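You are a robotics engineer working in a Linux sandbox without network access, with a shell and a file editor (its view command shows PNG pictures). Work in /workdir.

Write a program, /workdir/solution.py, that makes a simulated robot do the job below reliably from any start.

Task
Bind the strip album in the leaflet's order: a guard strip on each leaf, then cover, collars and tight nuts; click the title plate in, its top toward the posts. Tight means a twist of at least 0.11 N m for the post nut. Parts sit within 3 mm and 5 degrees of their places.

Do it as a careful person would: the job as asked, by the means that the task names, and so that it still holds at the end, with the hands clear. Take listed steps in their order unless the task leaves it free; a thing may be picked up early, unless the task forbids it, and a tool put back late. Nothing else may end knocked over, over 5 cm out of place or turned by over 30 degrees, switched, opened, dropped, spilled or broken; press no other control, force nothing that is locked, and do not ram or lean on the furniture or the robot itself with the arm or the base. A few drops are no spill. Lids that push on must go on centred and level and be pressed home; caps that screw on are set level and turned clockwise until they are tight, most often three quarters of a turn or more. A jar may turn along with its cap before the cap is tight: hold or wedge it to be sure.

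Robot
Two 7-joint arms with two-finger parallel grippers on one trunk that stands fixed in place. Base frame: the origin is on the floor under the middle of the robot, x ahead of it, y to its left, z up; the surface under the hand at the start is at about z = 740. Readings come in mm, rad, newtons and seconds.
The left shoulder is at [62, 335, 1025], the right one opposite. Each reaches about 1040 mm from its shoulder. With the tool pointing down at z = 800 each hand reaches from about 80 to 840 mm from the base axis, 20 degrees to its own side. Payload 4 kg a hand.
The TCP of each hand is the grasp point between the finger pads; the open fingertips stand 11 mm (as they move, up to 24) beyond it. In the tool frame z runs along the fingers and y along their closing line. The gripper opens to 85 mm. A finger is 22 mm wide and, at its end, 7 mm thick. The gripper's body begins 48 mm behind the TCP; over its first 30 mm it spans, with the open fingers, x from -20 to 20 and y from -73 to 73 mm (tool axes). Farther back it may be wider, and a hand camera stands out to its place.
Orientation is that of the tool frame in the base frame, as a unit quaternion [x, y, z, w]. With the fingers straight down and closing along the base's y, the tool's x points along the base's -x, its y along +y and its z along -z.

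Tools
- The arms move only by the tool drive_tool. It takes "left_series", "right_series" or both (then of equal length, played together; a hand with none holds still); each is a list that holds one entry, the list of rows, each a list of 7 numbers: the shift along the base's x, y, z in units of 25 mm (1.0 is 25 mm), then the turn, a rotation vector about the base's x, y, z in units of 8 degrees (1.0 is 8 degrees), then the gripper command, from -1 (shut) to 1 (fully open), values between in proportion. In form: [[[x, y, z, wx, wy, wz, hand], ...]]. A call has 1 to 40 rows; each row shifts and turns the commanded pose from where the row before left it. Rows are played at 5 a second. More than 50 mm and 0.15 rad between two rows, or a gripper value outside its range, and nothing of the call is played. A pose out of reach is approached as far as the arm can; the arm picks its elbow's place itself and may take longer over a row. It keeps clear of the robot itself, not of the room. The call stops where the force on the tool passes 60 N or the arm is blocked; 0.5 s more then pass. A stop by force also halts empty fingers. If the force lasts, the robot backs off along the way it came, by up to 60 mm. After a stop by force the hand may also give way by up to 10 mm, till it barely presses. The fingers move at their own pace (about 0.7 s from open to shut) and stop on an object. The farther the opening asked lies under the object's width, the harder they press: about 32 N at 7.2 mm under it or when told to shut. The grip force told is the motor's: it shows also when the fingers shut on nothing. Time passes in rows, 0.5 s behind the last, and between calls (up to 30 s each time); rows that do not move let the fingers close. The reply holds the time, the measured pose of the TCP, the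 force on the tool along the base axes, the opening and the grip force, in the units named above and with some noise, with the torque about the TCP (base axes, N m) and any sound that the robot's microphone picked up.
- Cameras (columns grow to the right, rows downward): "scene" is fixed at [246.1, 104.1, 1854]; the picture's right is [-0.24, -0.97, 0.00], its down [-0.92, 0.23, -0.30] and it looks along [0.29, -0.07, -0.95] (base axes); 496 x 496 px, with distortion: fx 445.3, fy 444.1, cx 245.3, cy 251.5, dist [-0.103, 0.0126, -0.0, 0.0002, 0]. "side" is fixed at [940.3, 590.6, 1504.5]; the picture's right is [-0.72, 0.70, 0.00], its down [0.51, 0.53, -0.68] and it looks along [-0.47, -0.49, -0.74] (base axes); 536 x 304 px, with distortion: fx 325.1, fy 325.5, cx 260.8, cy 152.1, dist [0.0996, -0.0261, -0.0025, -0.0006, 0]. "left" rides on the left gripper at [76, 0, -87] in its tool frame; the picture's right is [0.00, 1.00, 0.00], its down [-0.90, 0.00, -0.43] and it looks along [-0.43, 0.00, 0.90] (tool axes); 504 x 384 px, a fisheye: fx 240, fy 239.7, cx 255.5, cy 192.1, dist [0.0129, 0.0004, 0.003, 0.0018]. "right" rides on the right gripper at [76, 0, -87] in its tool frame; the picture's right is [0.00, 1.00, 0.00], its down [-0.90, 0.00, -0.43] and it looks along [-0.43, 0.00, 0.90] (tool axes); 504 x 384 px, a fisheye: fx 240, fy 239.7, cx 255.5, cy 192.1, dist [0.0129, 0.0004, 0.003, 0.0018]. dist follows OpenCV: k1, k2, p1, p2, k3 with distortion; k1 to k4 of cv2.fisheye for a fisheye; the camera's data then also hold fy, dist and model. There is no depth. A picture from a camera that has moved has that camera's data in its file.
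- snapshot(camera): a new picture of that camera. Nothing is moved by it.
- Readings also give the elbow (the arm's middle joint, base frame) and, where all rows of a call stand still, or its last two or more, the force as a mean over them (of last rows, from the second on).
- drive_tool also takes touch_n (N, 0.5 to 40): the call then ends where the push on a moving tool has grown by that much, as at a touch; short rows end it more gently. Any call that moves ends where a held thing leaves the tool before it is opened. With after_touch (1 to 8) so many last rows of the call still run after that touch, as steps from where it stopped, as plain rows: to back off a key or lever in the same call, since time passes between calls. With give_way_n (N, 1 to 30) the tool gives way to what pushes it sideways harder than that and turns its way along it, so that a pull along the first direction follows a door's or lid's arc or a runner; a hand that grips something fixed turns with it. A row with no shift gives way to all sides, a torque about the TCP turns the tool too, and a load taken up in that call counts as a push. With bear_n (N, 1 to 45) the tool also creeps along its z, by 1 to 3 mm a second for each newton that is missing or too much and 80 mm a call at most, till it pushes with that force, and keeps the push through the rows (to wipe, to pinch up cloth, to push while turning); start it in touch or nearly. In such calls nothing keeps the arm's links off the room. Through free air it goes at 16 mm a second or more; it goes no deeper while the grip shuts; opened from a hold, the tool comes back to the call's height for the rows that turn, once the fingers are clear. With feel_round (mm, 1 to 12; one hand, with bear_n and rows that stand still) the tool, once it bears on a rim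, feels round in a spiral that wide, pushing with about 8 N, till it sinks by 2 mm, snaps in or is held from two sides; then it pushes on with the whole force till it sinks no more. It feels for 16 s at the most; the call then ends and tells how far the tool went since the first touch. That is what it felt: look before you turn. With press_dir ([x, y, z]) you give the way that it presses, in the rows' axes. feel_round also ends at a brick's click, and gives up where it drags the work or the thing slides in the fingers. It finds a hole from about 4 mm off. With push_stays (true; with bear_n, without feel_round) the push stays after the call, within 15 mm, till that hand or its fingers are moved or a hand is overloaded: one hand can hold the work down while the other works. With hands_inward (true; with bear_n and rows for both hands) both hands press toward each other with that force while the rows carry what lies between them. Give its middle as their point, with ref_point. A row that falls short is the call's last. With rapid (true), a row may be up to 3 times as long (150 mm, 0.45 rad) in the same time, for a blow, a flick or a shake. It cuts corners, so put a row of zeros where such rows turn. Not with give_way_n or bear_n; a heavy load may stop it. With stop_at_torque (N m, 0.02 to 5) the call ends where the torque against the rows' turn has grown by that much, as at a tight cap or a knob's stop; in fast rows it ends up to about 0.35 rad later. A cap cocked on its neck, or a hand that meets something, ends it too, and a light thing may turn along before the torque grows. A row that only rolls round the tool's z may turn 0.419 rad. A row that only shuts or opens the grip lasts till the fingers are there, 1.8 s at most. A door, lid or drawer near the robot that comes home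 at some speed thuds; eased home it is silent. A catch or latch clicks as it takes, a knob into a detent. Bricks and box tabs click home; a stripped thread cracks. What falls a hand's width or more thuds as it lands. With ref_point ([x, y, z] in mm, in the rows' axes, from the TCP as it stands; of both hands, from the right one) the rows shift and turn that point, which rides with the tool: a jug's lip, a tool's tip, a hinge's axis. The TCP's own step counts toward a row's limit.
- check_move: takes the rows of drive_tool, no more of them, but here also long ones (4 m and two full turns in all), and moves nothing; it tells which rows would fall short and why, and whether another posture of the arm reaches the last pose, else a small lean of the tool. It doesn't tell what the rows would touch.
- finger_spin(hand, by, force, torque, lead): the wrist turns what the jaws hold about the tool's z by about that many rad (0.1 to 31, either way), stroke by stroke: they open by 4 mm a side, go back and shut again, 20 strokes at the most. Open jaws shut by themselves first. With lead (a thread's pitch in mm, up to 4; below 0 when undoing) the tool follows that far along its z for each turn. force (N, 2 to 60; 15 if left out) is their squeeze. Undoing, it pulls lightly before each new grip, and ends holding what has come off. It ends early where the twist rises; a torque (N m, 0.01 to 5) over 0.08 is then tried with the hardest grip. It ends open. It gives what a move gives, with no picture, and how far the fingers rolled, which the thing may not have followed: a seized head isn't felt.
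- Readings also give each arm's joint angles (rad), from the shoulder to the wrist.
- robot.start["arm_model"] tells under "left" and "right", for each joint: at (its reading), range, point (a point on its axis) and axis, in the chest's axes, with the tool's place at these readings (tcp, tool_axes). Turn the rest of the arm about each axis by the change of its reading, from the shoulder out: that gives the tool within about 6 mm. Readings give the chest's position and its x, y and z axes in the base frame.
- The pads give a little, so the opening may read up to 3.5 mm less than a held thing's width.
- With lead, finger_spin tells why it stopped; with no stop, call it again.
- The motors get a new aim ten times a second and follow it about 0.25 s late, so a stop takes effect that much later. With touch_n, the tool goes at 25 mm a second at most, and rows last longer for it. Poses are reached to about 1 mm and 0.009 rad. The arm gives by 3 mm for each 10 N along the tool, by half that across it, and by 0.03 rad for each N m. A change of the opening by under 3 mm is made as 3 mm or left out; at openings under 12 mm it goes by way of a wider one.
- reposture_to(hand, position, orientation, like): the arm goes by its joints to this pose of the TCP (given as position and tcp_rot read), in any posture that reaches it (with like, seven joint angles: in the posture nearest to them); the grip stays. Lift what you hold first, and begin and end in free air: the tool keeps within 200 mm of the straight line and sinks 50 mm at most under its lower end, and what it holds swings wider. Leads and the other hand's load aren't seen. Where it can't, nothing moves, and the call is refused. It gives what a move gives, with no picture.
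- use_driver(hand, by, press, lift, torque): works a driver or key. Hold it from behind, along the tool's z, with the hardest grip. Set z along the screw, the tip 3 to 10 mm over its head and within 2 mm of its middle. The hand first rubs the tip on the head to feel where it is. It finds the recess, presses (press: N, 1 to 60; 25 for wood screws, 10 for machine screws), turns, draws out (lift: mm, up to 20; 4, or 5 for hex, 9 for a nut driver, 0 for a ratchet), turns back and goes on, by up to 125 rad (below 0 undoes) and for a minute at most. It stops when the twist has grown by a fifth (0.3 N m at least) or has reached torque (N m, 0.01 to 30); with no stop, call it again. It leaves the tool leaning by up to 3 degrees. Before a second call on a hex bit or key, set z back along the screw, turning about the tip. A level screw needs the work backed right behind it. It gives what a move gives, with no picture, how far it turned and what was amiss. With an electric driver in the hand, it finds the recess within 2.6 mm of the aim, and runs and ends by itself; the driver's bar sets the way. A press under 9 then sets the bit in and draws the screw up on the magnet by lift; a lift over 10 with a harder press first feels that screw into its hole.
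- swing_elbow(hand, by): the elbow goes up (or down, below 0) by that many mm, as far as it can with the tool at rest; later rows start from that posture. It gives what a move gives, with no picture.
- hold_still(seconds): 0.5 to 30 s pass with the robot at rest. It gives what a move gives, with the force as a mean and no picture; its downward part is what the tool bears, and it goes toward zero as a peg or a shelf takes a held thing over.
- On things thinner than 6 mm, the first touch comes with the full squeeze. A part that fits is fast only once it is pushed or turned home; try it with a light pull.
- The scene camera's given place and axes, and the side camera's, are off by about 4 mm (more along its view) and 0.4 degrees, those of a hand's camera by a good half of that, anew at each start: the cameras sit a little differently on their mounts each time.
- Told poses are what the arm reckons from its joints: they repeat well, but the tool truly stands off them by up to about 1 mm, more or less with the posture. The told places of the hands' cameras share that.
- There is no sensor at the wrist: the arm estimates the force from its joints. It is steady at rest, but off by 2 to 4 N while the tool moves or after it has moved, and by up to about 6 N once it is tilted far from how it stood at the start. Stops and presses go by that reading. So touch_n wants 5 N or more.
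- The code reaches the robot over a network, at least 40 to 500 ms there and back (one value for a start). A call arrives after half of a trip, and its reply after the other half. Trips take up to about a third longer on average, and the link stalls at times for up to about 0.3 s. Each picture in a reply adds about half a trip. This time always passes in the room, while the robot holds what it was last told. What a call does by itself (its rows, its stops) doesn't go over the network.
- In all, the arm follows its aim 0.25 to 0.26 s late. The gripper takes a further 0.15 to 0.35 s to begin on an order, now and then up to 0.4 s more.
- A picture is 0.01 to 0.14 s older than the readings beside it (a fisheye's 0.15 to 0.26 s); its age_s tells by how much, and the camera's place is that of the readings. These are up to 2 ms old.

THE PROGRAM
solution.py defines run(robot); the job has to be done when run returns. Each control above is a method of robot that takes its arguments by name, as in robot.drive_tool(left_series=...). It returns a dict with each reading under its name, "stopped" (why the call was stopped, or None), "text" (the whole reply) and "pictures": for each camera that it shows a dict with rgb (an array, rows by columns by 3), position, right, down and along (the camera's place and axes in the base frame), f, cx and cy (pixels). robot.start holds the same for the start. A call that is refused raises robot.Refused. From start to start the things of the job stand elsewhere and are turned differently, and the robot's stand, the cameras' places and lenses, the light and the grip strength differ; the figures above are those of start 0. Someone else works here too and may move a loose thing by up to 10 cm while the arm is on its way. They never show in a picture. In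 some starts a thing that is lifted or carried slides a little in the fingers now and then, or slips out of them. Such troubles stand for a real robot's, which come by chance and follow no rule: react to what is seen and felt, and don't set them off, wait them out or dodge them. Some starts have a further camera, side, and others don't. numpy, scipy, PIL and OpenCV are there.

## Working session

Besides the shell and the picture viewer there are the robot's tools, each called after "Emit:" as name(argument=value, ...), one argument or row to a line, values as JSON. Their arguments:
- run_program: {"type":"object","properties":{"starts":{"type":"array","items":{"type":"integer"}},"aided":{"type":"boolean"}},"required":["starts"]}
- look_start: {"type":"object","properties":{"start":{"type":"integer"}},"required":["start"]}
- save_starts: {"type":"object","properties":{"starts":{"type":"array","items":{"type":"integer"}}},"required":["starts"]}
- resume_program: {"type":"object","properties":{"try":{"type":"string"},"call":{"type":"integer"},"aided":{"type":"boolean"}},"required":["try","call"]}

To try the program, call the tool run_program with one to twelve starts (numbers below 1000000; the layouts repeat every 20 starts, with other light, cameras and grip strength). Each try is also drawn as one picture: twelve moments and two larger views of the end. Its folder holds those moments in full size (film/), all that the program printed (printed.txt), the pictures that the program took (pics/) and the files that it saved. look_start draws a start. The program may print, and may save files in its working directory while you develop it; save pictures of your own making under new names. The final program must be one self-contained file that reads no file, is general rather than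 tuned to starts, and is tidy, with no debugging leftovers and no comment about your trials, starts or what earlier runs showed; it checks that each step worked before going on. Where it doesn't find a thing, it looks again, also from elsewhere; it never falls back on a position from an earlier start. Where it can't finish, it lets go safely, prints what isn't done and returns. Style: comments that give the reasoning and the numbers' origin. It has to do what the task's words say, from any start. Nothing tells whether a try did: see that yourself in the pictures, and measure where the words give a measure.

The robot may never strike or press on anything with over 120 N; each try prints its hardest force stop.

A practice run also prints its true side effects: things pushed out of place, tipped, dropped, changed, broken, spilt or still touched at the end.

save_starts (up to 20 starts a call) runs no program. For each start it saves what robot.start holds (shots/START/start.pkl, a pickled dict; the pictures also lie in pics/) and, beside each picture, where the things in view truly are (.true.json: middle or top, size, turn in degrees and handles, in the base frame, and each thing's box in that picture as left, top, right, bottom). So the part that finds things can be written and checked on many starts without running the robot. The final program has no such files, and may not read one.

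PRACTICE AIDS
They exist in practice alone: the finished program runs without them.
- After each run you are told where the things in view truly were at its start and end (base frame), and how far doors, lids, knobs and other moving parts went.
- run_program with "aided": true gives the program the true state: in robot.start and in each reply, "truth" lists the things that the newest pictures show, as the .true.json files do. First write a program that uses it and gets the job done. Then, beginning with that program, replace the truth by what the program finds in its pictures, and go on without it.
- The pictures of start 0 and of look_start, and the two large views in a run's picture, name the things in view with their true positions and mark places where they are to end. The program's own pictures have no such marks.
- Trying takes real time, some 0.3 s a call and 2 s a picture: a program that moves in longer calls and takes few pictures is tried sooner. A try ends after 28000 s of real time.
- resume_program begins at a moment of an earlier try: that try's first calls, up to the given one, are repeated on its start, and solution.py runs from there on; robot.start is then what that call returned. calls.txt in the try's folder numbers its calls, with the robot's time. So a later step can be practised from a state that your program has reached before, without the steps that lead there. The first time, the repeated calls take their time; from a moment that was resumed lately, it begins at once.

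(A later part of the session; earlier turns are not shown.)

```bash
cd /workdir && cat src/d_sight.py
```

```text
# ---------------------------------------------------------------- finding things from afar

def sight(views, contour, turns, tone, where, half, most, taken=(), step=2.5):
    """The places outside the taken boxes where at least two views show a contour, the best first.
    Each comes with its score and with the pose that each view gives it. The fixed camera may be
    30 mm off, and all its pictures count as one view."""
    half = np.round(np.array(half) / step) * step
    scores, turned = (np.array(a) for a in zip(*(score_map(v, contour, where, half, turns, step, tone) for v in views)))
    fixed = np.array([v.hand is None for v in views])
    slack = np.where(fixed, 30.0, 5.0)
    near = np.array([cv2.dilate(s, np.ones((2 * int(d / step) + 1,) * 2)) for s, d in zip(scores, slack)])
    second = np.sort([*near[~fixed], near[fixed].max(0, initial=0)], 0)[-2]
    trusted = scores * np.where(fixed, 0.7, 1.0)[:, None, None]
    total = (second + trusted.max(0)) / 2
    turn = np.take_along_axis(turned, trusted.argmax(0)[None], 0)[0]
    points = plane(where, half, step)
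    for box, size in taken:
        total[outside(points, box, size[:2]) < 4] = 0
    finds = []
    for _ in range(most):
        score, found = peak(total, turn, where, step)
        off = outside(points, found, (0, 0))
        seen = [(v, *peak(s * (off <= d), t, where, step)) for v, s, t, d in zip(views, scores, turned, slack)]
        finds.append((score, found, [(v, p) for v, s, p in seen if s > 0.75 * score]))
        size = 2 * np.abs(contour[:, :2]).max(0)
        total[outside(points, found, size) < max(size.min() / 2 - 2, 9)] = 0
    return finds


WOOD = (0.19, -0.3)


def mismatch(kind, sightings):
    """How far a thing's chroma is from that of a kind. The wood around it gives the camera's cast, and
    only the half of its face without print or gloss counts. In sunlight the strong colours are cut off
    at 255, so the expected ones are too; where two are, orange and yellow look alike and the view
    hardly counts."""
    errors, weights = [0.3], [1e-3]
    for view, where in sightings:
        face = view.plan(where @ pose(z=kind.height - 1), 0.46 * np.array(kind.size[:2]) - 3, 2)[0].reshape(-1, 3)
        face = np.median(face[np.argsort(chroma(*face.T) @ kind.colour)[len(face) // 2:]], 0)
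        around, wood = view.plan(at_height(where, TABLE), (200, 200), 6)
        red, green, blue = np.moveaxis(around, 2, 0)
        wood &= (blue <= green) & (green <= red + 5) & (green > 0.7 * red) & (blue > 0.5 * green) & (red < 245)
        warmth, coolth = kind.colour + (np.median(chroma(*around[wood].T), 0) if wood.sum() > 100 else WOOD)
        ratios = np.exp([warmth, 0, coolth])
        expected = np.minimum((face[ratios.argmin()] + 8) * ratios / ratios.min() - 8, 255)
        errors.append(np.linalg.norm(chroma(*face) - chroma(*expected)))
        weights.append(0.1 if np.median(face) > 240 else 1.0)
    return np.average(errors, 0, weights)


def find(kind, views, where, half, most, taken):
    """Likely poses of parts of a kind, the best first, each with a merit from its outline and colour and
    with its sightings. A leaf in the sun may be as pale as the wood, so it is sought by bare edges too.
    A leaf's chroma varies by 0.1 with the light, that of the dark or shiny parts by more."""
    step = 4.0 if kind.width > 50 else 2.5
    leeway = 0.25 if kind.tone is brass else 0.15 if kind in (BOARD, COVER) else 0.1
    rated = [(score - max(0.0, mismatch(kind, seen) - leeway), found, seen)
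             for tone in [kind.tone] + [None] * (kind in LEAVES)
             for score, found, seen in sight(views, kind.contour, kind.turns(90, step), tone, where, half,
                                             most + (3 if tone else 7), taken, step)]
    best = []
    for item in sorted(rated, key=lambda item: -item[0]):
        if all(outside(item[1][:3, 3], other, kind.size[:2]) > 0 for _, other, _ in best):
            best.append(item)
    return best[:most]


# The leaflet is an A3 sheet that leans back by 35 degrees. Its frame is at the middle of its
# foot, with x pointing behind it; SHEET is the frame of its face, with y up the slope.
SHEET = pose(yaw=-90) @ twist([0, 0, 0, 55, 0, 0])


def find_leaflet(views):
    """Of all long edges toward something pale, the one with paper above it and wood at both ends."""
    def merit(candidate):
        score, foot, _ = candidate
        paleness = [[0.0] for _ in patches]
        for grey in greys:
            tones = [image[valid, 0] for image, valid in (grey.plan(foot @ at, half, 8) for at, half in patches)]
            if len(tones[0]):
                for pool, tone in zip(paleness, tones):
                    pool.extend(tone - np.median(tones[0]))
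        _, face, left, right = map(np.median, paleness)
        return score + np.tanh((face - max(0, left) / 2 - max(0, right) / 2) / 40)

    greys = [view.toned(paper) for view in views]
    patches = ((pose(-18), (8, 200)), (SHEET @ pose(0, 170), (190, 90)), (pose(12, 245), (12, 20)), (pose(12, -245), (12, 20)))
    edge = segment((0, -212, 1), (0, 212, 1), (-1, 0, 0))
    candidates = sight(views, edge, np.arange(-36, 37, 1.5), paper, pose(720, 0, TABLE), (220, 240), 10, step=4)
    note("leaflet", sorted((round(float(merit(c)), 2) for c in candidates), reverse=True)[:3])  # DEV
    return max(candidates, key=merit)[1]


# ---------------------------------------------------------------- measuring from close up
# A model on its part has a support of 0.7 to 1; turned end for end, or on another thing, it has less.
FOUND, CERTAIN = 0.68, 0.87


def match(view, kind, guesses, sigma):
    """The best fit from several guesses; the later ones are left out once a fit is certain."""
    best, shadings = None, [view.toned(brass), view] if kind.tone is brass else [view]
    for guess in guesses:
        for shaded in shadings:
            found = fit([shaded], kind.edges, guess, sigma, (5, 4, 3, 2, 1.5))
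            if best is None or found.support > best.support + 0.04:
                best = found
            if best.support > CERTAIN:
                return best
    return best


def on_level(view, kind, where, z):
    """Where a part would have to lie on another level to show at the same place in a view."""
    eye, middle = view.pose[:3, 3], apply(where, kind.height / 2 * UP)
    x, y, _ = eye + (middle - eye) * (z + kind.height / 2 - eye[2]) / (middle[2] - eye[2])
    return pose(x, y, z, yaw_of(where))


def measure(view, kind, guess, levels=()):
    """A part within 30 mm and 12 degrees of a guess, at the guess's height or on one of the levels.
    Only a long part's size tells its height and tilt; where these are within their noise of a
    level, it is taken to lie flat there."""
    def guesses():
        yield guess if kind.long else levelled(guess)
        for z in heights:
            flat = levelled(guess, z)
            _, rough = peak(*score_map(view, kind.contour, flat, (30, 30), kind.turns(12, 1.5), 1.5, kind.tone), flat, 1.5)
            yield rough
            if kind.long:
                yield rough @ FLIP

    heights = [guess[2, 3]] + [z for z in levels if abs(z - guess[2, 3]) > 2]
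    in_plane = [3, 3, 0.3, 0, 0, 0 if kind.round else 3]
    found = match(view, kind, guesses(), [4, 4, 5, 4, 4, 4] if kind.long else in_plane)
    note("  measure", kind.name, fmt(found.pose), round(found.support, 2), found.count)  # DEV
    z = min(levels or heights, key=lambda level: abs(level - found.pose[2, 3]))
    if kind.long and abs(z - found.pose[2, 3]) < 2.9 and np.abs(found.pose[2, :2] * kind.size[:2]).max() < 6:
        found.pose = match(view, kind, [on_level(view, kind, found.pose, z)], in_plane).pose
    return found


# The main strokes of the title "COIL STRIPS" on the plate's face, as x0, y0, x1, y1.
TITLE = [(x, -2, x, 2) for x in (-22, -16.6, -13, -10.6, -7.7, 3.7, 7.6, 10, 12.8, 15.7)] + [
    (-7.7, -2.2, -5, -2.2), (-2, 1, 0.6, -1), (2, 2.2, 5.5, 2.2), (17.8, 0.5, 17.8, 2), (19.6, 1, 22.2, -1)]


def uprightness(view, plate):
    """By how much better the title reads with its top toward the plate's y than the other way.
    The letters show darker or brighter than the brass, with what it mirrors, so each quarter
    of the title is matched in the shading that suits it."""
    def detail(image):
        return cv2.GaussianBlur(image, (0, 0), 1) - cv2.GaussianBlur(image, (0, 0), sigmaX=6, sigmaY=1)

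    def likeness(template):
        quarters = [[cv2.matchTemplate(image[:, x:x + 73], template[:, x:x + 48], cv2.TM_CCOEFF_NORMED)
                     for image in shadings] for x in range(0, 192, 48)]
        return np.max(quarters, 1).mean(0).max()

    title = np.zeros((28, 192), np.float32)
    for stroke in (4 * np.array(TITLE) + (96, 14, 96, 14)).round().astype(int).tolist():
        cv2.line(title, tuple(stroke[:2]), tuple(stroke[2:]), 1, 3)
    title = detail(cv2.GaussianBlur(title, (0, 0), 1.2))
    green, yellow = (v.plan(plate @ pose(z=PLATE.height), (27, 6.5), 0.25)[0][..., 1] for v in (view, view.toned(brass)))
    shadings = [detail(green), detail(-green), detail(-yellow)]
    return likeness(title) - likeness(cv2.flip(title, -1))
```

```bash
cd /workdir && cat src/e_arm.py src/f_album.py
```

```text
# ---------------------------------------------------------------- the arms

# With the TCP at this height the fingertips pass 15 mm above a nut on its post.
CLEAR = 850.0
# The wrist's centre lies 309.5 behind the TCP. The elbow's stops keep it between 237 and 736
# from the shoulder; a little is left spare.
WRIST, SPAN = 309.5, (241.0, 733.0)


class Trouble(Exception):
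    """A step did not work out."""


class Arm:
    """One arm. Its poses are those of the hand: the TCP with z up, the camera on its -x side
    and the fingers closing along its y. load is the kind of part it holds, held that part's
    pose in the hand."""

    def __init__(self, robot, name):
        self.robot, self.name = robot, name
        self.side = 1 if name == "left" else -1
        self.shoulder = np.array([62.0, 335.0 * self.side, 1025.0])
        self.load, self.held, self.heard = None, pose(), ""
        self.read(robot.start)
        self.aim, self.order = self.pose, self.gap
        self.mount = inv(self.pose) @ View(robot.start["pictures"][name]).pose

    def read(self, reply):
        tool = np.eye(4)
        tool[:3, :3] = Rotation.from_quat(reply[self.name + "_tcp_rot"]).as_matrix()
        tool[:3, 3] = reply[self.name + "_position"]
        self.pose = tool @ DOWN
        self.gap = reply[self.name + "_finger_gap"]
        self.wrist = -self.side * np.degrees(reply[self.name + "_joint angles"][6])
        self.stopped = reply.get("stopped") or ""
        self.heard += str(reply.get("heard") or "")

    def look(self):
        """The camera's place is derived from the hand's reading: its told place wanders 1 mm against that."""
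        picture = self.robot.snapshot(camera=self.name)["pictures"][self.name]
        return View(picture).ride(self.pose, self.mount, self.gap)

    def easy_yaw(self, where):
        """The wrist is in the middle of its range when the camera is on the side away from the shoulder."""
        x, y, _ = where[:3, 3] - self.shoulder
        return np.degrees(np.arctan2(y, x)) - 180.0

    def winding(self, where):
        return wrap(yaw_of(where) - self.easy_yaw(where))

    def strain(self, where):
        return abs(self.winding(where))

    def _extension(self, where):
        """The level way from the shoulder to the wrist, its length, and the limits of that length."""
        way = apply(where, WRIST * UP) - self.shoulder
        return way[:2], np.hypot(*way[:2]), np.sqrt(np.maximum(np.square(SPAN) - way[2] ** 2, 0))

    def margin(self, where):
        """How far a pose lies inside the arm's reach, which is taken to end 150 across the middle."""
        _, length, (near, far) = self._extension(where)
        return min(length - near, far - length, self.side * where[1, 3] + 150)

    def _state(self, where):
        """Place, yaw, pitch and roll. Yaw is counted from the wrist's middle, so no turn crosses its stop."""
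        yaw, pitch, roll = Rotation.from_matrix(where[:3, :3]).as_euler("ZYX", degrees=True)
        easy = self.easy_yaw(where)
        return np.r_[where[:3, 3], easy + wrap(yaw - easy), pitch, roll]

    def _path(self, targets, step):
        """Poses along straight lines through the targets, each drawn into reach. They are at most
        step mm and 8 degrees apart, or 23 degrees where the hand only rolls."""
        state = self._state(self.aim)
        wound = self.easy_yaw(self.aim) + self.wrist
        state[3] = wound + wrap(state[3] - wound)
        for target in targets:
            goal = self._state(target)
            change = goal - state
            rolls = np.abs(np.delete(change, 3)).max() < 1e-6 and tilt_of(target) < 0.01
            count = int(max(np.linalg.norm(change[:3]) / step, np.linalg.norm(change[3:]) / (23.1 if rolls else 8))) + 1
            for between in np.linspace(state, goal, count + 1)[1:]:
                where = twist([*between[:3], *Rotation.from_euler("ZYX", between[3:], True).as_rotvec(degrees=True)])
                way, length, limits = self._extension(where)
                yield pose(*way * (np.clip(length, *limits) / length - 1)) @ where
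            state = goal

    def push(self, *targets, step=5.0, **options):
        """A move in which the hand may bear on something. Rows add to the commanded pose, which is
        not told, so aim keeps count of it; after a stop it is about where the hand is."""
        grip, rows = float(np.clip(self.order / 42.5 - 1, -1, 1)), []
        for where in list(self._path(targets, step)):
            row = np.r_[(where - self.aim)[:3, 3] / 25, untwist(where @ inv(self.aim))[3:] / 8]
            pieces = int(np.linalg.norm(row[:3]) / 1.95) + 1
            rows += [(row / pieces).round(7).tolist() + [grip]] * pieces
            self.aim = where
        rows += [[0.0] * 6 + [grip]] * (1 if targets else 2)
        for first in range(0, len(rows), 40):
            try:
                self.read(self.robot.drive_tool(**{self.name + "_series": [rows[first:first + 40]]}, **options))
            except self.robot.Refused as refusal:
                self.stopped = f"refused: {refusal}"
            if self.stopped:
                self.aim = self.pose
                break
        # The pads give by up to 3.5 mm; fingers that close by more have lost their part.
        if self.load and self.gap < self.load.width - 5:
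            raise Trouble(f"the {self.load.name} is not in the fingers")
        if self.stopped and "as much as was asked" not in self.stopped:
            raise Trouble(f"the {self.name} arm {self.stopped}")

    def go(self, *targets, step=40.0):
        """A move through free air. The hand settles up to 0.5 mm off the commanded pose, so one
        reading corrects the count of that pose only in part, unless it is far off."""
        for tolerance in (1.5, 3.0):
            self.push(*targets, step=step)
            off = untwist(inv(self.aim) @ self.pose)
            if max(np.linalg.norm(off[:3]), np.linalg.norm(off[3:])) < tolerance:
                self.aim = self.aim @ twist(0.35 * off)
                return
            note("  astray", self.name, off.round(1))  # DEV
            self.aim, targets = self.pose, targets[-1:]
        raise Trouble(f"the {self.name} arm fell short")

    def feel(self, target, force=8, step=4.0):
        """Goes toward a target till the hand touches something; tells how far above it the hand stays."""
        self.push(target, step=step, touch_n=force)
        note("  feel", self.name, six(inv(target) @ self.pose), bool(self.stopped))  # DEV
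        return self.pose[2, 3] - target[2, 3]

    def wriggle(self, depth, radius):
        """Goes down in circles that widen and close again, so that a hole finds its post. The arm is
        soft, 1.2 N for each mm, so what stays caught is pressed only lightly."""
        s = np.linspace(0, 1, 21)[1:]
        circle = radius * np.sqrt(np.abs(np.sin(np.pi * s))) * np.exp(5j * np.pi * s)
        self.push(*(pose(c.real, c.imag, -z) @ self.aim for c, z in zip(circle, depth * s)))
        note("  wriggle", six(inv(self.aim) @ self.pose))  # DEV

    def jaws(self, gap):
        self.order = gap
        self.push()

    def grip(self, kind, where):
        """Closes 8 mm under the part's width, for about 23 N. The pads centre and square a flat part."""
        self.load, self.held = kind, inv(self.pose) @ where
        self.held[1, 3] = 0
        if tilt_of(self.held) < 2:
            self.held = pose(*self.held[:3, 3], 0 if kind.round else 180 * round(yaw_of(self.held) / 180))
        self.jaws(kind.width - 8)
        note("  grip", self.name, kind.name, self.gap, six(self.held))  # DEV
        if self.gap > kind.width + 4:
            raise Trouble(f"the fingers did not close on the {kind.name}")

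    def look_at_load(self):
        """Measures how the load sits in the hand, and gives the view. A long part can be followed if
        it slides or swings between the pads; in a small one the camera cannot tell these two apart."""
        view, kind = self.look(), self.load
        expected, slides = self.pose @ self.held, [(0, 0)]
        if kind.long:
            sigma, slides = [1.5, 1, 1, 1.5, 2, 1], itertools.product((0, 6, -6, 12, -12), (0, 5, -5))
        else:
            sigma = [1.5, 0.5, 0.2, 0, 0, 0] if kind.round else [1.5, 0.5, 0.5, 0.5, 1, 1]
        found = match(view, kind, (expected @ twist([x, 0, 0, 0, pitch, 0]) for pitch, x in slides), sigma)
        note("  load", six(inv(expected) @ found.pose), round(found.support, 2), self.gap)  # DEV
        if found.support < FOUND if kind.long else found.support < 0.52 or apart(found.pose, expected) > 1.8:
            raise Trouble(f"the {kind.name} has shifted in the fingers")
        self.held, view.blockers = inv(self.pose) @ found.pose, [(found.pose, kind.size)]
        return view


# ---------------------------------------------------------------- the album

class Album:
    """The back board's pose, and the parts on it so far with their seats in its frame."""

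    def __init__(self, where):
        self.pose, self.parts = where, [(BOARD, pose())]

    def top(self):
        return [(kind, seat) for kind, seat in self.parts if kind.long][-1]

    def height(self):
        kind, seat = self.top()
        return seat[2, 3] + kind.height

    def fittings(self):
        return [(self.pose @ seat, kind.size) for kind, seat in self.parts if not kind.long]

    def boxes(self):
        posts = [(self.pose @ pose(*post), (5, 5, POST_TOP)) for post in POSTS]
        return [(self.pose, (*BOARD.size[:2], self.height()))] + posts + self.fittings()

    def track(self, view, top=None, by_posts=True):
        """Finds the album by its top layer, which has to lie flat at its height; tells whether it did.
        As a layer has 0.7 mm of play, the posts and the board's foot then refine the pose."""
        def fixed_edges(eye):
            foot = board_outline(eye)
            return np.vstack([foot[(facing(foot, eye) > 0) | (kind is BOARD)], post_edges(eye, seat[2, 3] + kind.height + 2)])

        kind, seat = top or self.top()
        view.blockers += self.fittings()
        layer = measure(view, kind, self.pose @ seat)
        if layer.support < FOUND or tilt_of(layer.pose) > 1 or abs(layer.pose[2, 3] - TABLE - seat[2, 3]) > 2.5:
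            return False
        # A strip looks the same end for end.
        turned = kind is STRIP and abs(wrap(yaw_of(layer.pose) - yaw_of(self.pose))) > 90
        where = layer.pose @ (FLIP if turned else pose()) @ inv(seat)
        posts = fit([view], fixed_edges, where, [0.7, 0.7, 0.3, 0, 0, 0.5], (3, 2, 1.5))
        note("  track", six(inv(self.pose) @ where), "posts", six(inv(where) @ posts.pose), round(posts.support, 2), posts.count)  # DEV
        if posts.support < 0.45 and apart(where, self.pose) > 5:
            return False
        self.pose = levelled(posts.pose if by_posts and posts.support > 0.45 else where, TABLE)
        return True
```

```bash
cd /workdir && cat src/g_bench.py
```

```text
# ---------------------------------------------------------------- the table and the loose parts

# The fingers open by this much more than a part's width; the parts on a rack lie 30 mm apart.
OPEN = 13.0


def room_around(hand, gap, boxes):
    """The room between a hand and some boxes, up to 5 mm. The fingers, their links, the camera,
    the gripper's body and the wrist are taken as balls: x, y, z and radius."""
    tip, y = reach(gap), gap / 2
    finger = [(x, y + 3.5, 4 - tip, 4) for x in (-7.5, 0, 7.5)] + [(x, y + 5, 18 - tip, 6) for x in (-6, 6)]
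    finger = np.array(finger + [(0, y + 8, 32 - tip, 12), (0, y + 24, 52 - tip, 18), (0, 53, 66, 22)])
    balls = np.vstack([finger, finger * (1, -1, 1, 1), [(-80, 0, 95, 28), (0, 0, 100, 42), (0, 0, 160, 48), (0, 0, 230, 55)]])
    centres = apply(hand, balls[:, :3])
    return min([5.0] + [(outside(centres, *box) - balls[:, 3]).min() for box in boxes])


class Bench:
    """Knows where the loose parts lie and what stands in the way, and moves the arms among them."""

    def __init__(self, robot, wanted):
        self.robot, self.wanted = robot, Counter(wanted)
        self.arms = [Arm(robot, "right"), Arm(robot, "left")]
        self.leaflet = self.album = None
        self.lying, self.rails, self.slots = [], [], []
        self.surveys, self.failed_grips = 0, []

    # -------- getting about

    def in_front(self, where):
        """A pose drawn back to 35 mm before the leaflet's foot, where a hand can turn with a leaf in it."""
        if self.leaflet is None:
            return where
        depth = max(0.0, apply(inv(self.leaflet), where[:3, 3])[0] + 35)
        return pose(*-depth * self.leaflet[:3, 0]) @ where

    def _cross(self, arm, target):
        """Up, across and down. A load is carried no higher than it takes to pass 10 mm above the posts."""
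        height = TABLE + POST_TOP + 10 + max(reach(arm.gap), -arm.held[2, 3]) if arm.load else CLEAR
        start, end = (at_height(t, max(height, t[2, 3])) for t in (arm.aim, target))
        near = apart(start, end) < 8 and abs(wrap(yaw_of(start) - yaw_of(end))) < 8
        way = [] if near else [start, self.in_front(start), self.in_front(end), end]
        arm.go(*way, target, step=30 if arm.load else 45)

    def park(self, arm):
        """Beside the trunk, out of the other arm's way and of the fixed camera's view."""
        place = pose(300, 520 * arm.side, 950, 180)
        if apart(arm.pose, place) > 10:
            self._cross(arm, place)

    def travel(self, arm, target, gap=None):
        for other in self.arms:
            if other is not arm:
                self.park(other)
        if gap is not None and gap != arm.order:
            if arm.aim[2, 3] < CLEAR - 5:
                arm.go(at_height(arm.aim, CLEAR))
            arm.order = gap
        self._cross(arm, target)
        if gap is not None and abs(arm.gap - gap) > 3:
            arm.jaws(gap)

    def nearest_arm(self, where):
        """The arm that is at work already, if it reaches there."""
        above = levelled(where, CLEAR)
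        return min(self.arms, key=lambda arm: apart(arm.pose, where) + 100 * max(0.0, -arm.margin(above)))

    def view_of(self, where, height=CLEAR):
        """A look from above a pose, along it, with the fingers out of the picture's middle."""
        arm, above = self.nearest_arm(where), levelled(where, height)
        turns = [t for t in (above, above @ FLIP) if arm.strain(t) < 150]
        self.travel(arm, min(turns, key=lambda t: abs(arm.winding(t) - arm.wrist)), gap=85)
        return arm.look()

    # -------- searching

    def known(self, kind):
        return [where for other, where in self.lying if other is kind]

    def forget(self, kind, where, within=20):
        self.lying = [(k, w) for k, w in self.lying if k is not kind or apart(w, where) > within]

    def leaflet_shade(self):
        """The leaflet and what it hides from the cameras. Its drawings show the very parts sought."""
        return self.leaflet @ pose(145), (300, 430)

    def survey(self):
        """Sweeps the table with both hands' cameras and notes where the parts still wanted lie.
        Each survey looks from other places than the one before."""
        x, z, yaw, stops = ((500, 1000, -90, (40, 220, 400)), (470, 980, 90, (100, 280, 460)),
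                            (600, 980, -90, (0, 170, 340)))[self.surveys % 3]
        self.surveys, views = self.surveys + 1, []
        for arm in self.arms:
            for y in stops:
                self.travel(arm, pose(x, y * arm.side, z, yaw * arm.side), gap=85)
                views.append(arm.look())
            self.park(arm)
        views.append(View(self.robot.snapshot(camera="scene")["pictures"]["scene"]))
        if self.leaflet is None:
            self.leaflet = find_leaflet(views)
            note("leaflet", fmt(self.leaflet))  # DEV
        # The most distinct kinds come first, so that their prints are not taken for strips or collars.
        self.lying, taken = [], [self.leaflet_shade()] + (self.album.boxes() if self.album else [])
        for kind in (*LEAVES, BOARD, COVER, STRIP, PLATE, COLLAR, NUT):
            if self.wanted[kind]:
                finds = find(kind, views, pose(570, 0, TABLE + kind.base), (330, 510), self.wanted[kind], taken)
                places = [where for merit, where in finds if merit > 0.55]
                self.lying += [(kind, where) for where in places]
                taken += [(where, kind.size) for where in places]
                note("survey", kind.name, [(round(float(m), 2), fmt(w)) for m, w in finds])  # DEV
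        # What is hard to reach is left till last, when there are emptied slots to set it down on.
        self.lying.sort(key=lambda part: all(arm.margin(levelled(part[1], TABLE + 30)) < 5 for arm in self.arms))

    def look_around(self, kind, spot):
        """Places within 140 mm of a spot where a part may lie: on the table, on a rack or on the album."""
        arm, views = self.nearest_arm(spot), []
        above = pose(*spot[:2, 3], 940, arm.easy_yaw(spot))
        for offset in ((10, -70), (90, 0), (10, 70)):
            self.travel(arm, self.in_front(above @ pose(*offset)), gap=85)
            views.append(arm.look())
        taken = [self.leaflet_shade()] + [(where, (10, 10)) for other, where in self.lying if other is not kind]
        areas = [(pose(*spot[:2, 3], TABLE + kind.base), (140, 140))]
        if self.album:
            taken += [(self.album.pose @ seat, kind.size) for k, seat in self.album.parts if k is kind and kind.round]
            areas.append((self.album.pose @ pose(z=self.album.height()), (140, 140) if kind.long else (80, 35)))
        finds = sorted((f for area in areas for f in find(kind, views, *area, 2, taken)), key=lambda f: -f[0])
        note("around", kind.name, [(round(float(m), 2), fmt(w)) for m, w in finds])  # DEV
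        return [where for merit, where in finds[:3] if merit > 0.45]

    def guesses(self, kind):
        """Where a part may lie: where it was last seen, then near there, then anywhere on the table."""
        for last_seen in self.known(kind)[:1]:
            yield last_seen
            yield from self.look_around(kind, last_seen)
        for _ in range(2):
            self.survey()
            yield from self.known(kind)

    def levels(self, where):
        """The heights on which a part may rest at a place."""
        beside = outside(where[:3, 3], self.album.pose, BOARD.size[:2]) if self.album else np.inf
        return ([TABLE, TABLE + RAIL] if beside > 0 else []) + ([TABLE + self.album.height(), TABLE + SHOULDER] if beside < 20 else [])

    # -------- picking up and setting down

    def obstacles(self):
        """Boxes of all that is known to stand on the table. The leaflet's has 10 mm to spare."""
        boxes = [(where, kind.size) for kind, where in self.lying] + self.rails
        boxes.append((self.leaflet @ SHEET @ pose(0, 150, -15), (440, 310, 20)))
        return boxes + (self.album.boxes() if self.album else [])

    def hover(self, hand, gap, least):
        """The lowest pose, at least so far above a grip, at which the hand is free."""
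        boxes = [(box, size) for box, size in self.obstacles() if apart(box, hand) < 200]
        for z in np.arange(hand[2, 3] + least, CLEAR, 5):
            if room_around(at_height(hand, z), gap, boxes) > 2:
                return at_height(hand, z)
        return at_height(hand, max(CLEAR, hand[2, 3] + least))

    def plan_grip(self, kind, where, takers, goal):
        """The best arm and hand pose for a grip. It should leave 5 mm of room, spare the wrist here and
        at the goal, and differ from grips that failed. The hand leans only for reach or for room."""
        flat = levelled(where, where[2, 3] - abs(where[2, 1]) * kind.width / 2)
        boxes = [(box, size) for box, size in self.obstacles() if apart(box, where) < 400
                 and (box[2, 3] + size[2] > flat[2, 3] + 3) and (size != kind.size or apart(box, where) > 20)]
        options = []
        for lean in (0, 3, 6, 9, 12, 16):
            if options and min(cost for cost, _, _ in options) < 12 + lean:
                break
            ways = np.radians(np.arange(0, 360, 45)) if lean else [0]
            for yaw, way in itertools.product(range(0, 360, 15 if kind.round else 180), ways):
                hand = flat @ pose(0, 0, kind.bite, yaw) @ twist([0, 0, 0, lean * np.cos(way), lean * np.sin(way), 0])
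                low_corner = hand[2, 3] - np.abs(hand[2, :2]) @ (11, (kind.width + OPEN) / 2 + 7)
                lift = max(0.0, TABLE - 0.3 - low_corner)
                hand = pose(z=lift) @ hand @ pose(z=reach(kind.width))
                arms = [arm for arm in self.arms if arm.margin(hand) > 1 and arm.strain(hand) < 155]
                if not arms:
                    continue
                room = room_around(hand, kind.width + OPEN, boxes)
                repeats = sum(apart(old, hand) < 10 and abs(old[:3, 1] @ hand[:3, 1]) > 0.9 for old in self.failed_grips)
                cost = 3 * (5 - room) + (12 + lean + 5 * lift if lean else 0) + 6 * repeats
                for arm in arms:
                    strain = max(arm.strain(hand), 0 if kind.round else arm.strain(goal @ pose(yaw=yaw)))
                    ease = (strain / 60) ** 2 - 0.005 * arm.side * where[1, 3] + (0 if arm in takers else 12)
                    there = apart(arm.pose, hand) < 45 and arm.pose[:3, 1] @ hand[:3, 1] > 0.99
                    options.append((cost + ease - there, arm, hand))
        if not options:
            raise Trouble(f"the {kind.name} is out of reach")
        cost, arm, hand = min(options, key=lambda option: option[0])
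        note("  plan", arm.name, fmt(hand), round(cost, 1))  # DEV
        return arm, hand

    def title_lead(self, arm, plate):
        """How surely the title's top is toward the plate's y. It reads best from low down, with the
        camera above it: that gives a lead of 0.2 to 0.3. Further views bring other reflections."""
        near_album = apart(plate, self.album.pose) < 220
        tips = TABLE + (POST_TOP + 8 if near_album else RAIL + PLATE.height + 4)
        above = min((plate, plate @ FLIP), key=lambda t: abs(arm.winding(t) - arm.wrist))
        lead = 0.0
        for offset in ((50, 0), (25, 0), (40, 20), (40, -20)):
            arm.go(levelled(above @ pose(*offset), tips + reach(arm.gap)))
            view = arm.look()
            lead += uprightness(view, match(view, PLATE, [plate], [2, 1, 0.3, 0, 0, 1]).pose)
            note("  title", round(float(lead), 2))  # DEV
            if abs(lead) > 0.17:
                break
        return lead

    def approach(self, kind, guess, takers, goal):
        """Brings a hand above a part, looking from aside and then from close above. The two looks agree
        only on the right level and if the part lies still. Gives the arm, its pose for the grip and
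        the part's pose, or None if the part is not there."""
        def look_from(place, near):
            self.travel(arm, place, gap=kind.width + OPEN)
            view = arm.look()
            found = measure(view, kind, near, self.levels(near))
            self.forget(kind, near)
            if found.support < FOUND:
                return view, None
            self.forget(kind, found.pose)
            self.lying.insert(0, (kind, found.pose))
            return view, found.pose

        for _ in range(3):
            arm, hand = self.plan_grip(kind, guess, takers, goal)
            aside, first = look_from(self.in_front(at_height(hand @ pose(35), max(CLEAR, hand[2, 3] + 50))), guess)
            if first is None:
                return None
            arm, hand = self.plan_grip(kind, first, takers, goal)
            above, guess = look_from(self.hover(hand, kind.width + OPEN, 42), first)
            if guess is None:
                return None
            if not kind.long:
                first, guess = min(((on_level(aside, kind, first, z), on_level(above, kind, guess, z))
                                    for z in self.levels(guess)), key=lambda pair: apart(*pair))
            note("  agree", fmt(guess), round(apart(first, guess), 1))  # DEV
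            if apart(first, guess) < 2 and (kind is STRIP or kind.round or first[:3, 0] @ guess[:3, 0] > 0.99):
                if kind is PLATE and self.title_lead(arm, guess) < 0:
                    guess = guess @ FLIP
                return (*self.plan_grip(kind, guess, takers, goal), guess)
        return None

    def pick(self, kind, takers, goal):
        """Finds a part and grips it. Gives the arm and whether the grip is square on a part that lay flat."""
        for guess in self.guesses(kind):
            plan = self.approach(kind, guess, takers, goal)
            if plan:
                break
            self.forget(kind, guess)
        else:
            raise Trouble(f"no {kind.name} is to be seen")
        arm, hand, where = plan
        self.failed_grips.append(hand)
        self.travel(arm, self.hover(hand, kind.width + OPEN, 22), gap=kind.width + OPEN)
        # Fingers that land on something still hold the part if they cover 2 mm of its side.
        short = arm.feel(hand)
        if short > kind.height - kind.bite - 2:
            raise Trouble(f"something is in the way of the {kind.name}")
        self.forget(kind, where)
        arm.grip(kind, where)
        self.failed_grips.pop()
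        square = short < 1.5 and tilt_of(arm.held) < 2
        if square and kind.long and abs(where[2, 3] - TABLE - RAIL) < 2:
            self.slots.append(where)
        return arm, square

    def fetch(self, kind, takers, goal):
        """Gets a part squarely into the hand of one of the takers. What can only be had askew, or by
        the other arm, is first set down at a better place."""
        def suits(spot):
            return any(taker.margin(levelled(spot, CLEAR)) > 45 for taker in takers)

        for _ in range(3):
            arm, square = self.pick(kind, takers, goal)
            if square and arm in takers:
                return arm
            self.set_down(arm, suits)
        raise Trouble(f"the {kind.name} cannot be gripped squarely")

    def free_spot(self, arm, suits):
        """The nearest suitable place for the load with room for fingers around it: a rack's emptied slot
        for what belongs on one, else the table, within the stretch on which things are known to stand."""
        kind, now, boxes = arm.load, arm.pose @ arm.held, self.obstacles()
        stands = np.array([box[:2, 3] for box, _ in self.rails])
        places = itertools.product(*(np.arange(low, high, 8) for low, high in zip(stands.min(0), stands.max(0))))
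        spots = np.array([pose(x, y, TABLE, yaw_of(now)) for x, y in places] + (self.slots if kind.long else []))
        face = plane(pose(z=kind.height / 2), (kind.length / 2, kind.width / 2), min(kind.width / 2, 15)).reshape(-1, 3)
        points = face @ spots[:, :3, :3].transpose(0, 2, 1) + spots[:, None, :3, 3]
        lack = np.zeros(len(spots))
        for box, size in boxes:
            in_way = box[2, 3] + size[2] > spots[:, 2, 3] + 3
            lack = np.maximum(lack, in_way * ((15 if kind.long else 30) - outside(points, box, size).min(1)))
        cost = np.hypot(*(spots - now)[:, :2, 3].T) + 30 * lack + 30 * np.abs(spots[:, 2, 3] - TABLE - kind.base)
        for spot in spots[np.argsort(cost)]:
            for hand in sorted((spot @ inv(arm.held), spot @ FLIP @ inv(arm.held)), key=lambda t: -t[:3, 1] @ arm.pose[:3, 1]):
                if arm.margin(hand) > 5 and arm.strain(hand) < 155 and suits(spot):
                    return hand
        raise Trouble(f"there is no place for the {kind.name}")

    def set_down(self, arm, suits=lambda spot: True):
        hand = self.free_spot(arm, suits)
        note("set down", arm.load.name, fmt(hand))  # DEV
        self.travel(arm, pose(z=35) @ hand)
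        arm.feel(hand, force=6, step=3)
        self.release(arm)

    def release(self, arm):
        """Lets go, and notes the place for the next search."""
        kind, arm.load = arm.load, None
        self.lying.insert(0, (kind, arm.pose @ arm.held))
        arm.jaws(kind.width + OPEN)

    def recover(self):
        """Empties the hands after a failed step. What is still held is set down; what is not will be
        sought below where the hand last had it."""
        for arm in self.arms:
            kind = arm.load
            if kind and -5 < arm.gap - kind.width < 4:
                self.set_down(arm)
            elif kind:
                self.release(arm)
                lost = self.lying[0][1]
                self.lying[0] = kind, levelled(lost, min(self.levels(lost), key=lambda z: abs(z - TABLE - kind.base)))
```

```bash
cd /workdir && cat src/h_job.py src/z_dev.py
```

```text
# ---------------------------------------------------------------- the job

def steps():
    """The leaflet's steps, each a kind of part with the seats that it may take on the board.
    A strip lies on the 2 mm hinge of its leaf and fills it up to the leaf's 6 mm."""
    for layer, leaf in enumerate(LEAVES):
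        yield leaf, [pose(0, 0, 8 + 6 * layer)]
        yield STRIP, [pose(0, 20, 10 + 6 * layer)]
    yield COVER, [pose(0, 0, 44)]
    yield PLATE, [pose(0, -9, 47)]
    for kind, z in ((COLLAR, 51), (COLLAR, 51), (NUT, 58.7), (NUT, 58.7)):
        yield kind, [pose(*post, z) for post in POSTS]


# A stroke of the wrist stays 37 degrees short of its stops. The posts have a pitch of 0.8 mm.
STROKE, PITCH = 276.0, 0.8
# Half as much again as the 0.11 N m that count as tight.
TORQUE = 0.16


class Job:
    """Puts the album together, step by step, and repeats a step that did not work."""

    def __init__(self, robot):
        self.robot, self.todo, self.album = robot, list(steps()), None
        self.bench = Bench(robot, [BOARD] + [kind for kind, _ in self.todo])

    def run(self):
        self.prepare()
        while self.todo:
            kind, seats = self.todo[0]
            self.add(kind, [seat for seat in seats if not any(
                other is kind and np.allclose(seat, taken) for other, taken in self.album.parts)])
            self.todo.pop(0)
            if kind is PLATE:
                # The racks are empty now, so no collar or nut is hidden under a leaf any more.
                self.bench.survey()

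    # -------- the board

    def prepare(self):
        bench = self.bench
        self.find_board()
        for kind, where in bench.lying:
            if kind.base:
                x = 17 if kind in (COVER, PLATE) else 32
                bench.rails += [(levelled(where @ pose(side * x), TABLE), (10, kind.width + 40, RAIL)) for side in (1, -1)]
        for arm in sorted(bench.arms, key=lambda arm: apart(arm.pose, self.album.pose)):
            self.calibrate(arm)
        for _ in range(3):
            if self.workable(self.album.pose, 4):
                break
            self.draw_board_near()

    def find_board(self):
        """From afar the board and the cover look alike; close up, the posts and the recess tell them apart."""
        bench = self.bench
        for _ in range(3):
            bench.survey()
            slabs = sorted(bench.known(BOARD) + bench.known(COVER), key=lambda where: abs(where[1, 3]))
            for slab in slabs:
                view = bench.view_of(slab, TABLE + 125)
                board, cover = (measure(view, kind, at_height(slab, TABLE + kind.base)) for kind in (BOARD, COVER))
                if board.support > max(FOUND, cover.support):
                    bench.lying = [(COVER if k is BOARD else k, where) for k, where in bench.lying if where is not slab]
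                    self.album = bench.album = Album(levelled(board.pose, TABLE))
                    bench.wanted[BOARD] = 0
                    return
        raise Trouble("the back board is not to be seen")

    def calibrate(self, arm):
        """A camera sits up to 6 mm off its told place, and a hole allows 1.3. Views of the board from
        all sides give both the camera's mount and the board's pose: first by the outline alone, which
        cannot be mistaken from far off, then with the posts."""
        for _ in range(3):
            views = []
            for above in sorted((self.album.pose @ pose(0, 0, 125, yaw) for yaw in range(0, 360, 90)), key=arm.winding):
                if arm.strain(above) < 150:
                    self.bench.travel(arm, above, gap=85)
                    views.append(arm.look())
            guess = levelled(measure(views[-1], BOARD, self.album.pose).pose, TABLE)
            rough = fit(views, board_outline, guess, [5, 5, 0.3, 0, 0, 5], (16, 12, 8, 5), [4, 4, 3, 0, 0, 0.3])
            for view in views:
                view.pose = view.pose @ rough.fix
            fine = max((fit(views, board_edges, where, [5, 5, 0.3, 0, 0, 5], (6, 5, 4, 3, 2, 1.5), [2, 2, 3, 0.3, 0.3, 0.3])
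                        for where in (rough.pose, rough.pose @ FLIP)), key=lambda found: found.support)
            note("calibrate", arm.name, fmt(fine.pose), round(fine.support, 2), six(rough.fix @ fine.fix))  # DEV
            if fine.support > 0.5:
                arm.mount, self.album.pose = arm.mount @ rough.fix @ fine.fix, levelled(fine.pose, TABLE)
                note("mount", arm.name, arm.mount.tolist())  # DEV
                return
            self.album.pose = (self.bench.look_around(BOARD, self.album.pose) + [self.album.pose])[0]
            self.album.pose[2, 3] = TABLE
        raise Trouble(f"the {arm.name} camera does not show the board clearly")

    def workable(self, board, spare):
        """Whether both arms reach over the board's middle, and at least one over each post."""
        def margins(x, y):
            return [arm.margin(levelled(board @ pose(x, y), CLEAR)) for arm in self.bench.arms]

        return min(margins(0, 0) + margins(0, 20) + [max(margins(*post)) for post in POSTS]) > spare

    def draw_board_near(self):
        """Shifts the board by as little as it takes to have it within reach. Meanwhile it is a loose part."""
        bench = self.bench
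        bench.album = None
        bench.lying.insert(0, (BOARD, self.album.pose))
        try:
            arm, _ = bench.pick(BOARD, bench.arms, self.album.pose)
            bench.set_down(arm, lambda spot: self.workable(spot, 7))
        except Trouble as trouble:
            print(f"Shifting the board: {trouble}.")
            bench.recover()
        self.album.pose = levelled((bench.known(BOARD) + [self.album.pose])[0], TABLE)
        bench.forget(BOARD, self.album.pose)
        bench.album = self.album
        self.find_album()

    def find_album(self):
        """Looks for the album with an empty hand, where it was and then around there."""
        def guesses():
            yield last_seen
            for layer in self.bench.look_around(kind, last_seen):
                layer = min((layer, layer @ FLIP), key=lambda t: abs(wrap(yaw_of(t) - yaw_of(last_seen))))
                yield levelled(layer @ inv(seat), TABLE)

        (kind, seat), last_seen = self.album.top(), self.album.pose
        for self.album.pose in guesses():
            if self.album.track(self.bench.view_of(self.album.pose, TABLE + 125)):
                return
        self.album.pose = last_seen
        raise Trouble("the album is not to be seen")

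    # -------- one step

    def add(self, kind, seats):
        for attempt in range(8):
            try:
                note("==", kind.name, attempt)  # DEV
                self.bench.recover()
                # A part that left the fingers early may be in place all the same. A plate that would not click is laid anew.
                placed = attempt and kind is not PLATE and self.placed(kind, seats)
                if not placed:
                    self.bring(kind, seats, attempt)
                    placed = self.placed(kind, seats)
                if not placed:
                    raise Trouble(f"the {kind.name} is not in its place")
                seat, rise = placed
                if kind is PLATE:
                    self.click(seat)
                if kind is NUT:
                    self.tighten(seat, rise)
            except Trouble as trouble:
                print(f"Once more: {trouble}.")
                note("TROUBLE", trouble)  # DEV
            else:
                self.bench.forget(kind, self.album.pose @ seat)
                self.bench.wanted[kind] -= 1
                self.album.parts.append((kind, seat))
                return
        raise Trouble(f"the {kind.name} would not go on")

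    def bring(self, kind, seats, attempt):
        """Fetches a part, measures it and the album in one picture, and puts it on."""
        def margin(arm, seat):
            return arm.margin(levelled(album.pose @ seat, CLEAR))

        def hand_at(height):
            return at_height(album.pose @ seat, TABLE + height) @ inv(arm.held)

        bench, album = self.bench, self.album
        takers = [arm for arm in bench.arms if any(margin(arm, seat) > 0 for seat in seats)]
        arm = bench.fetch(kind, takers, album.pose @ seats[0])
        seat = max(seats, key=lambda seat: margin(arm, seat))
        if kind.round:
            # Closing along the spine keeps the fingers off the title plate.
            seat = min((seat @ pose(yaw=yaw) for yaw in (90, -90)), key=lambda s: arm.strain(album.pose @ s))
        # The load waits beside its seat, so that the camera sees the posts past it.
        above = hand_at(POST_TOP + 12)
        if kind.long:
            sides = [pose(*(y - seat[1, 3]) * album.pose[:3, 1]) @ above for y in (-85, 105)]
            bench.travel(arm, min(sides, key=lambda t: np.linalg.norm(t[:3, 3] - arm.shoulder)))
        else:
            bench.travel(arm, above @ pose(30))
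        if not album.track(arm.look_at_load(), by_posts=kind is not PLATE):
            bench.set_down(arm)
            self.find_album()
            raise Trouble("the album was not where it had been")
        if kind is NUT:
            seat = seat @ pose(yaw=STROKE / 2 - arm.winding(album.pose @ seat))
        entry = album.height() if kind is PLATE else POST_TOP
        arm.go(hand_at(POST_TOP + 12), hand_at(entry + 5), step=20)
        view = arm.look_at_load()
        if kind is PLATE:
            album.track(view, by_posts=False)
        arm.go(hand_at(entry + 2.5))
        if kind is PLATE:
            self.lay_in(arm, hand_at(seat[2, 3]))
        elif kind is NUT:
            self.start_nut(arm)
        else:
            self.thread(arm, hand_at, seat[2, 3], attempt)
        bench.release(arm)

    def thread(self, arm, hand_at, home, attempt):
        """Lowers a part over the posts. A hole has 1.3 mm of play on a post's thread and 0.7 below the
        thread's shoulder. A part caught at one end swings between the pads before the wrist feels
        anything, so the entry is checked by eye."""
        if attempt:
            arm.wriggle(POST_TOP + 2.5 - 60, min(1.8, 0.8 + 0.25 * attempt))
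        else:
            arm.push(hand_at(60), step=2)
        arm.look_at_load()
        part = arm.pose @ arm.held
        note("  entered", round(part[2, 3] + 50 * abs(part[2, 0]) - TABLE, 1))  # DEV
        if part[2, 3] + 50 * abs(part[2, 0]) > TABLE + 63:
            raise Trouble(f"the {arm.load.name} caught on a post")
        # The fingertips stay 1.5 mm above the stack; a part that they reach under slides down the rest.
        end = hand_at(home)
        end[2, 3] = max(end[2, 3], TABLE + self.album.height() + 1.5 + reach(arm.gap))
        for radius in (0.8, 1.1, 1.4, 1.7):
            arm.wriggle(5, radius)
            if arm.feel(at_height(arm.aim, end[2, 3]), step=3) < 3:
                return
        raise Trouble(f"the {arm.load.name} sticks on the posts")

    def lay_in(self, arm, home):
        """The plate sinks 3.3 mm into its recess before the catches stop it; on the rim it stays 4 mm high."""
        arm.heard = ""
        for radius in (0.8, 1.3, 1.8, None):
            if arm.feel(pose(z=-9) @ home, force=6, step=1) < 9 + 2.3:
                return
            if radius:
                arm.wriggle(5, radius)
                arm.push(at_height(arm.aim, arm.pose[2, 3]))
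        raise Trouble("the title plate stays on the rim of its recess")

    def start_nut(self, arm):
        """Sets a nut on its post and gives it one stroke about its own axis, under a push of 4 N."""
        arm.feel(pose(z=-14) @ arm.aim, force=6, step=1)
        arm.wriggle(3, 0.7)
        nut = arm.aim @ arm.held
        arm.push(*(nut @ pose(yaw=-yaw) @ inv(arm.held) for yaw in np.linspace(0, STROKE, 13)[1:]))
        arm.push(pose(z=2.4) @ arm.aim)

    def placed(self, kind, seats):
        """Looks, from up to three places, whether a part is on the seat where it was let go.
        If so, gives that seat and how far the part stands above it."""
        album = self.album
        for seat in seats:
            if any(apart(album.pose @ seat, where) < 15 for where in self.bench.known(kind)):
                for offset in ((0, 0), (0, -50), (0, 50)):
                    view = self.bench.view_of(album.pose @ seat @ pose(*offset, 0, 90 if kind.round else 0))
                    rise = self.rise_of(view, kind, seat)
                    if rise is not None and (rise < 3 or kind is NUT):
                        return seat, rise
        return None

    def rise_of(self, view, kind, seat):
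        """How far a part stands above its seat, or None if it is not there. A small part's height shows
        as parallax against the album, since its post or its recess keeps it from moving sideways."""
        if kind.long:
            return 0.0 if self.album.track(view, (kind, seat)) else None
        view.blockers = [(self.album.pose @ seat, np.add(kind.size, (0, 0, 5)))]
        if not self.album.track(view, by_posts=kind is not PLATE):
            return None
        view.blockers, home = [], self.album.pose @ seat
        found = match(view, kind, (home @ pose(z=z) for z in (0, 3, 6)), [0.3, 0.3, 4, 0, 0, 0 if kind.round else 1])
        note("  rise", kind.name, six(inv(home) @ found.pose), round(found.support, 2))  # DEV
        return found.pose[2, 3] - home[2, 3] if found.support > 0.5 and apart(found.pose, home) < 2.5 else None

    def click(self, seat):
        """Presses the plate with shut fingertips. Its catches take at 22 N; the arm yields 1 mm for each 1.2 N."""
        top = self.album.pose @ seat @ pose(z=PLATE.height + reach(0))
        arm = self.bench.nearest_arm(top)
        if self.bench.title_lead(arm, self.album.pose @ seat) < -0.17:
            raise Trouble("the title is upside down")
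        top = max((top, top @ FLIP), key=lambda t: t[:3, 1] @ arm.pose[:3, 1])
        for force in (30, 42):
            self.bench.travel(arm, pose(z=7) @ top, gap=0)
            arm.feel(pose(z=-force) @ top, force=force, step=1.3)
            note("  click", arm.heard)  # DEV
            if "snap" in arm.heard or "click" in arm.heard:
                return
        raise Trouble("the title plate did not click")

    def tighten(self, seat, rise):
        """Runs a nut down in whole strokes of the wrist. The last 1.2 mm, which is as well as its height
        is known, are left to finger_spin: that feels the twist rise."""
        lead = PITCH * STROKE / 360
        for _ in range(4):
            nut = self.album.pose @ seat @ pose(z=rise)
            arm = self.bench.nearest_arm(nut)
            hand = pose(*apply(nut, (NUT.bite + reach(NUT.width)) * UP), arm.easy_yaw(nut) + STROKE / 2)
            self.bench.travel(arm, pose(z=15) @ hand, gap=30)
            if arm.feel(hand) > 3:
                raise Trouble("the fingers do not pass the nut")
            for _ in range(int((rise - 1.2) / lead)):
                # A light grip slips before it overturns the nut or drags the album round.
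                arm.jaws(NUT.width - 3.5)
                arm.push(hand @ pose(z=-3), hand @ pose(0, 0, -3, -STROKE), hand @ pose(0, 0, -lead, -STROKE))
                arm.jaws(30)
                hand = hand @ pose(z=-lead)
                arm.go(hand)
            arm.read(self.robot.finger_spin(hand=arm.name, by=16, force=15, torque=TORQUE, lead=PITCH))
            note("  spin", R.last.get("fingers rolled"), R.last.get("strokes"), arm.stopped, six(inv(nut) @ arm.pose))  # DEV
            arm.aim, tight = arm.pose, "rose to the torque" in arm.stopped
            placed = self.placed(NUT, [seat])
            if not placed:
                raise Trouble("the nut has left its post")
            rise = placed[1]
            if tight and rise < 2.5:
                return
        raise Trouble("the nut does not get tight")

    def leave(self):
        """Sets down what is still held and takes the hands away."""
        for action in (self.bench.recover, self.bench.recover, *(partial(self.bench.park, arm) for arm in self.bench.arms)):
            try:
                action()
            except Trouble as trouble:
                print(f"While clearing away: {trouble}.")


def run(robot):
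    job = Job(robot)
    try:
        job.run()
        print("The album is bound, the title plate is clicked in and both nuts are tight.")
    except (Trouble, robot.Refused) as trouble:
        print(f"Stopped: {trouble}. Not done: {', '.join(kind.name for kind, _ in job.todo)}.")
    job.leave()


import pickle as _pk, glob as _gl, os as _os
from PIL import Image as _Im
REPLAY=None
def _load(run):
    d=_gl.glob(f'/workdir/runs/{run}*')[0]; f=open(d+'/log.pkl','rb'); L=[]
    while True:
        try: L.append(_pk.load(f))
        except Exception: break
    return L
def _full(rep):
    rep=dict(rep); rep['pictures']={c:dict(p,rgb=cv2.imdecode(p['png'],1)) for c,p in rep['pictures'].items()}; return rep
class _Rec:
    def __init__(s, r):
        s._r=r; s.old=_load(REPLAY[0])[:REPLAY[1]+1] if REPLAY else []
        s.start=_full(s.old[0][2]) if s.old else r.start
        s.Refused=r.Refused; s.n=0; s.clock=0; s.f=open('log.pkl','wb'); s._put('start',{},s.start)
    def _put(s,name,kw,rep):
        d={k:v for k,v in rep.items() if k!='pictures'}
        d['pictures']={c:dict({k:v for k,v in p.items() if k!='rgb'},png=cv2.imencode('.png',np.asarray(p['rgb'],np.uint8))[1]) for c,p in (rep.get('pictures') or {}).items()}
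        _pk.dump((name,kw,d),s.f); s.f.flush()
    def __getattr__(s,name):
        def g(**kw):
            if s.n+1<len(s.old):
                assert s.old[s.n+1][0]==name,(s.n+1,name,s.old[s.n+1][0]); rep=_full(s.old[s.n+1][2])
            else: rep=getattr(s._r,name)(**kw)
            s.n+=1; s._put(name,kw,rep); s.last=rep; s.clock=rep.get('clock',s.clock); return rep
        return g
def note(*a):
    with open('dev.txt','a') as f: print(R.n,'%.0fs'%R.clock,*a,file=f)
def fmt(T): return '[%.1f %.1f %.1f y%.1f t%.1f]'%(*T[:3,3],yaw_of(T),tilt_of(T))
def six(T): return '['+' '.join('%.1f'%x for x in untwist(T))+']'
def extra(t): return ' | '.join(l for l in t.split('\n') if not l.startswith(('left','right','chest','clock')))

PROBE=True
def probe(job):
    b=job.bench
    for k,(kind,seat) in enumerate([p for p in job.album.parts if p[0] is NUT]):
        job.album.track(b.view_of(job.album.pose@seat@pose(0,0,0,90)))
        nut=job.album.pose@seat; arm=b.nearest_arm(nut)
        hand=pose(*apply(nut,(NUT.bite+1.5+reach(NUT.width))*UP),yaw_of(arm.pose))
        b.travel(arm,pose(z=15)@hand,gap=30); arm.feel(hand)
        def turn(tag,d,n):
            out=[]
            for _ in range(n):
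                arm.push(arm.aim@pose(yaw=d)); out.append((R.last[arm.name+'_ft_torque'][2],R.last[arm.name+'_force'][2]))
            note('probe',k,tag,d,R.last[arm.name+'_gripper_force'],fmt(arm.pose),[t.get('yaw') for t in R.last.get('truth',[]) if 'back' in t.get('name','')],arm.heard[-60:],'|',out)
        turn('free',-1.5,10); turn('free',1.5,10)
        arm.heard=''; arm.jaws(0); arm.push(pose(z=-7)@arm.aim)
        if k==0: turn('cw',-1,14)
        turn('ccw',1.5,24); turn('cw2',-1.5,34)
        arm.push(pose(z=5)@arm.aim); arm.jaws(30); arm.aim=arm.pose
def run(robot):
    global R
    R=_Rec(robot); job=Job(R)
    try:
        job.run(); print('DONE'); note('DONE')
        if PROBE: probe(job)
    except (Trouble, robot.Refused) as trouble:
        print(f"Stopped: {trouble}. Not done: {', '.join(kind.name for kind, _ in job.todo)}."); note('STOPPED',trouble)
    job.leave()
```

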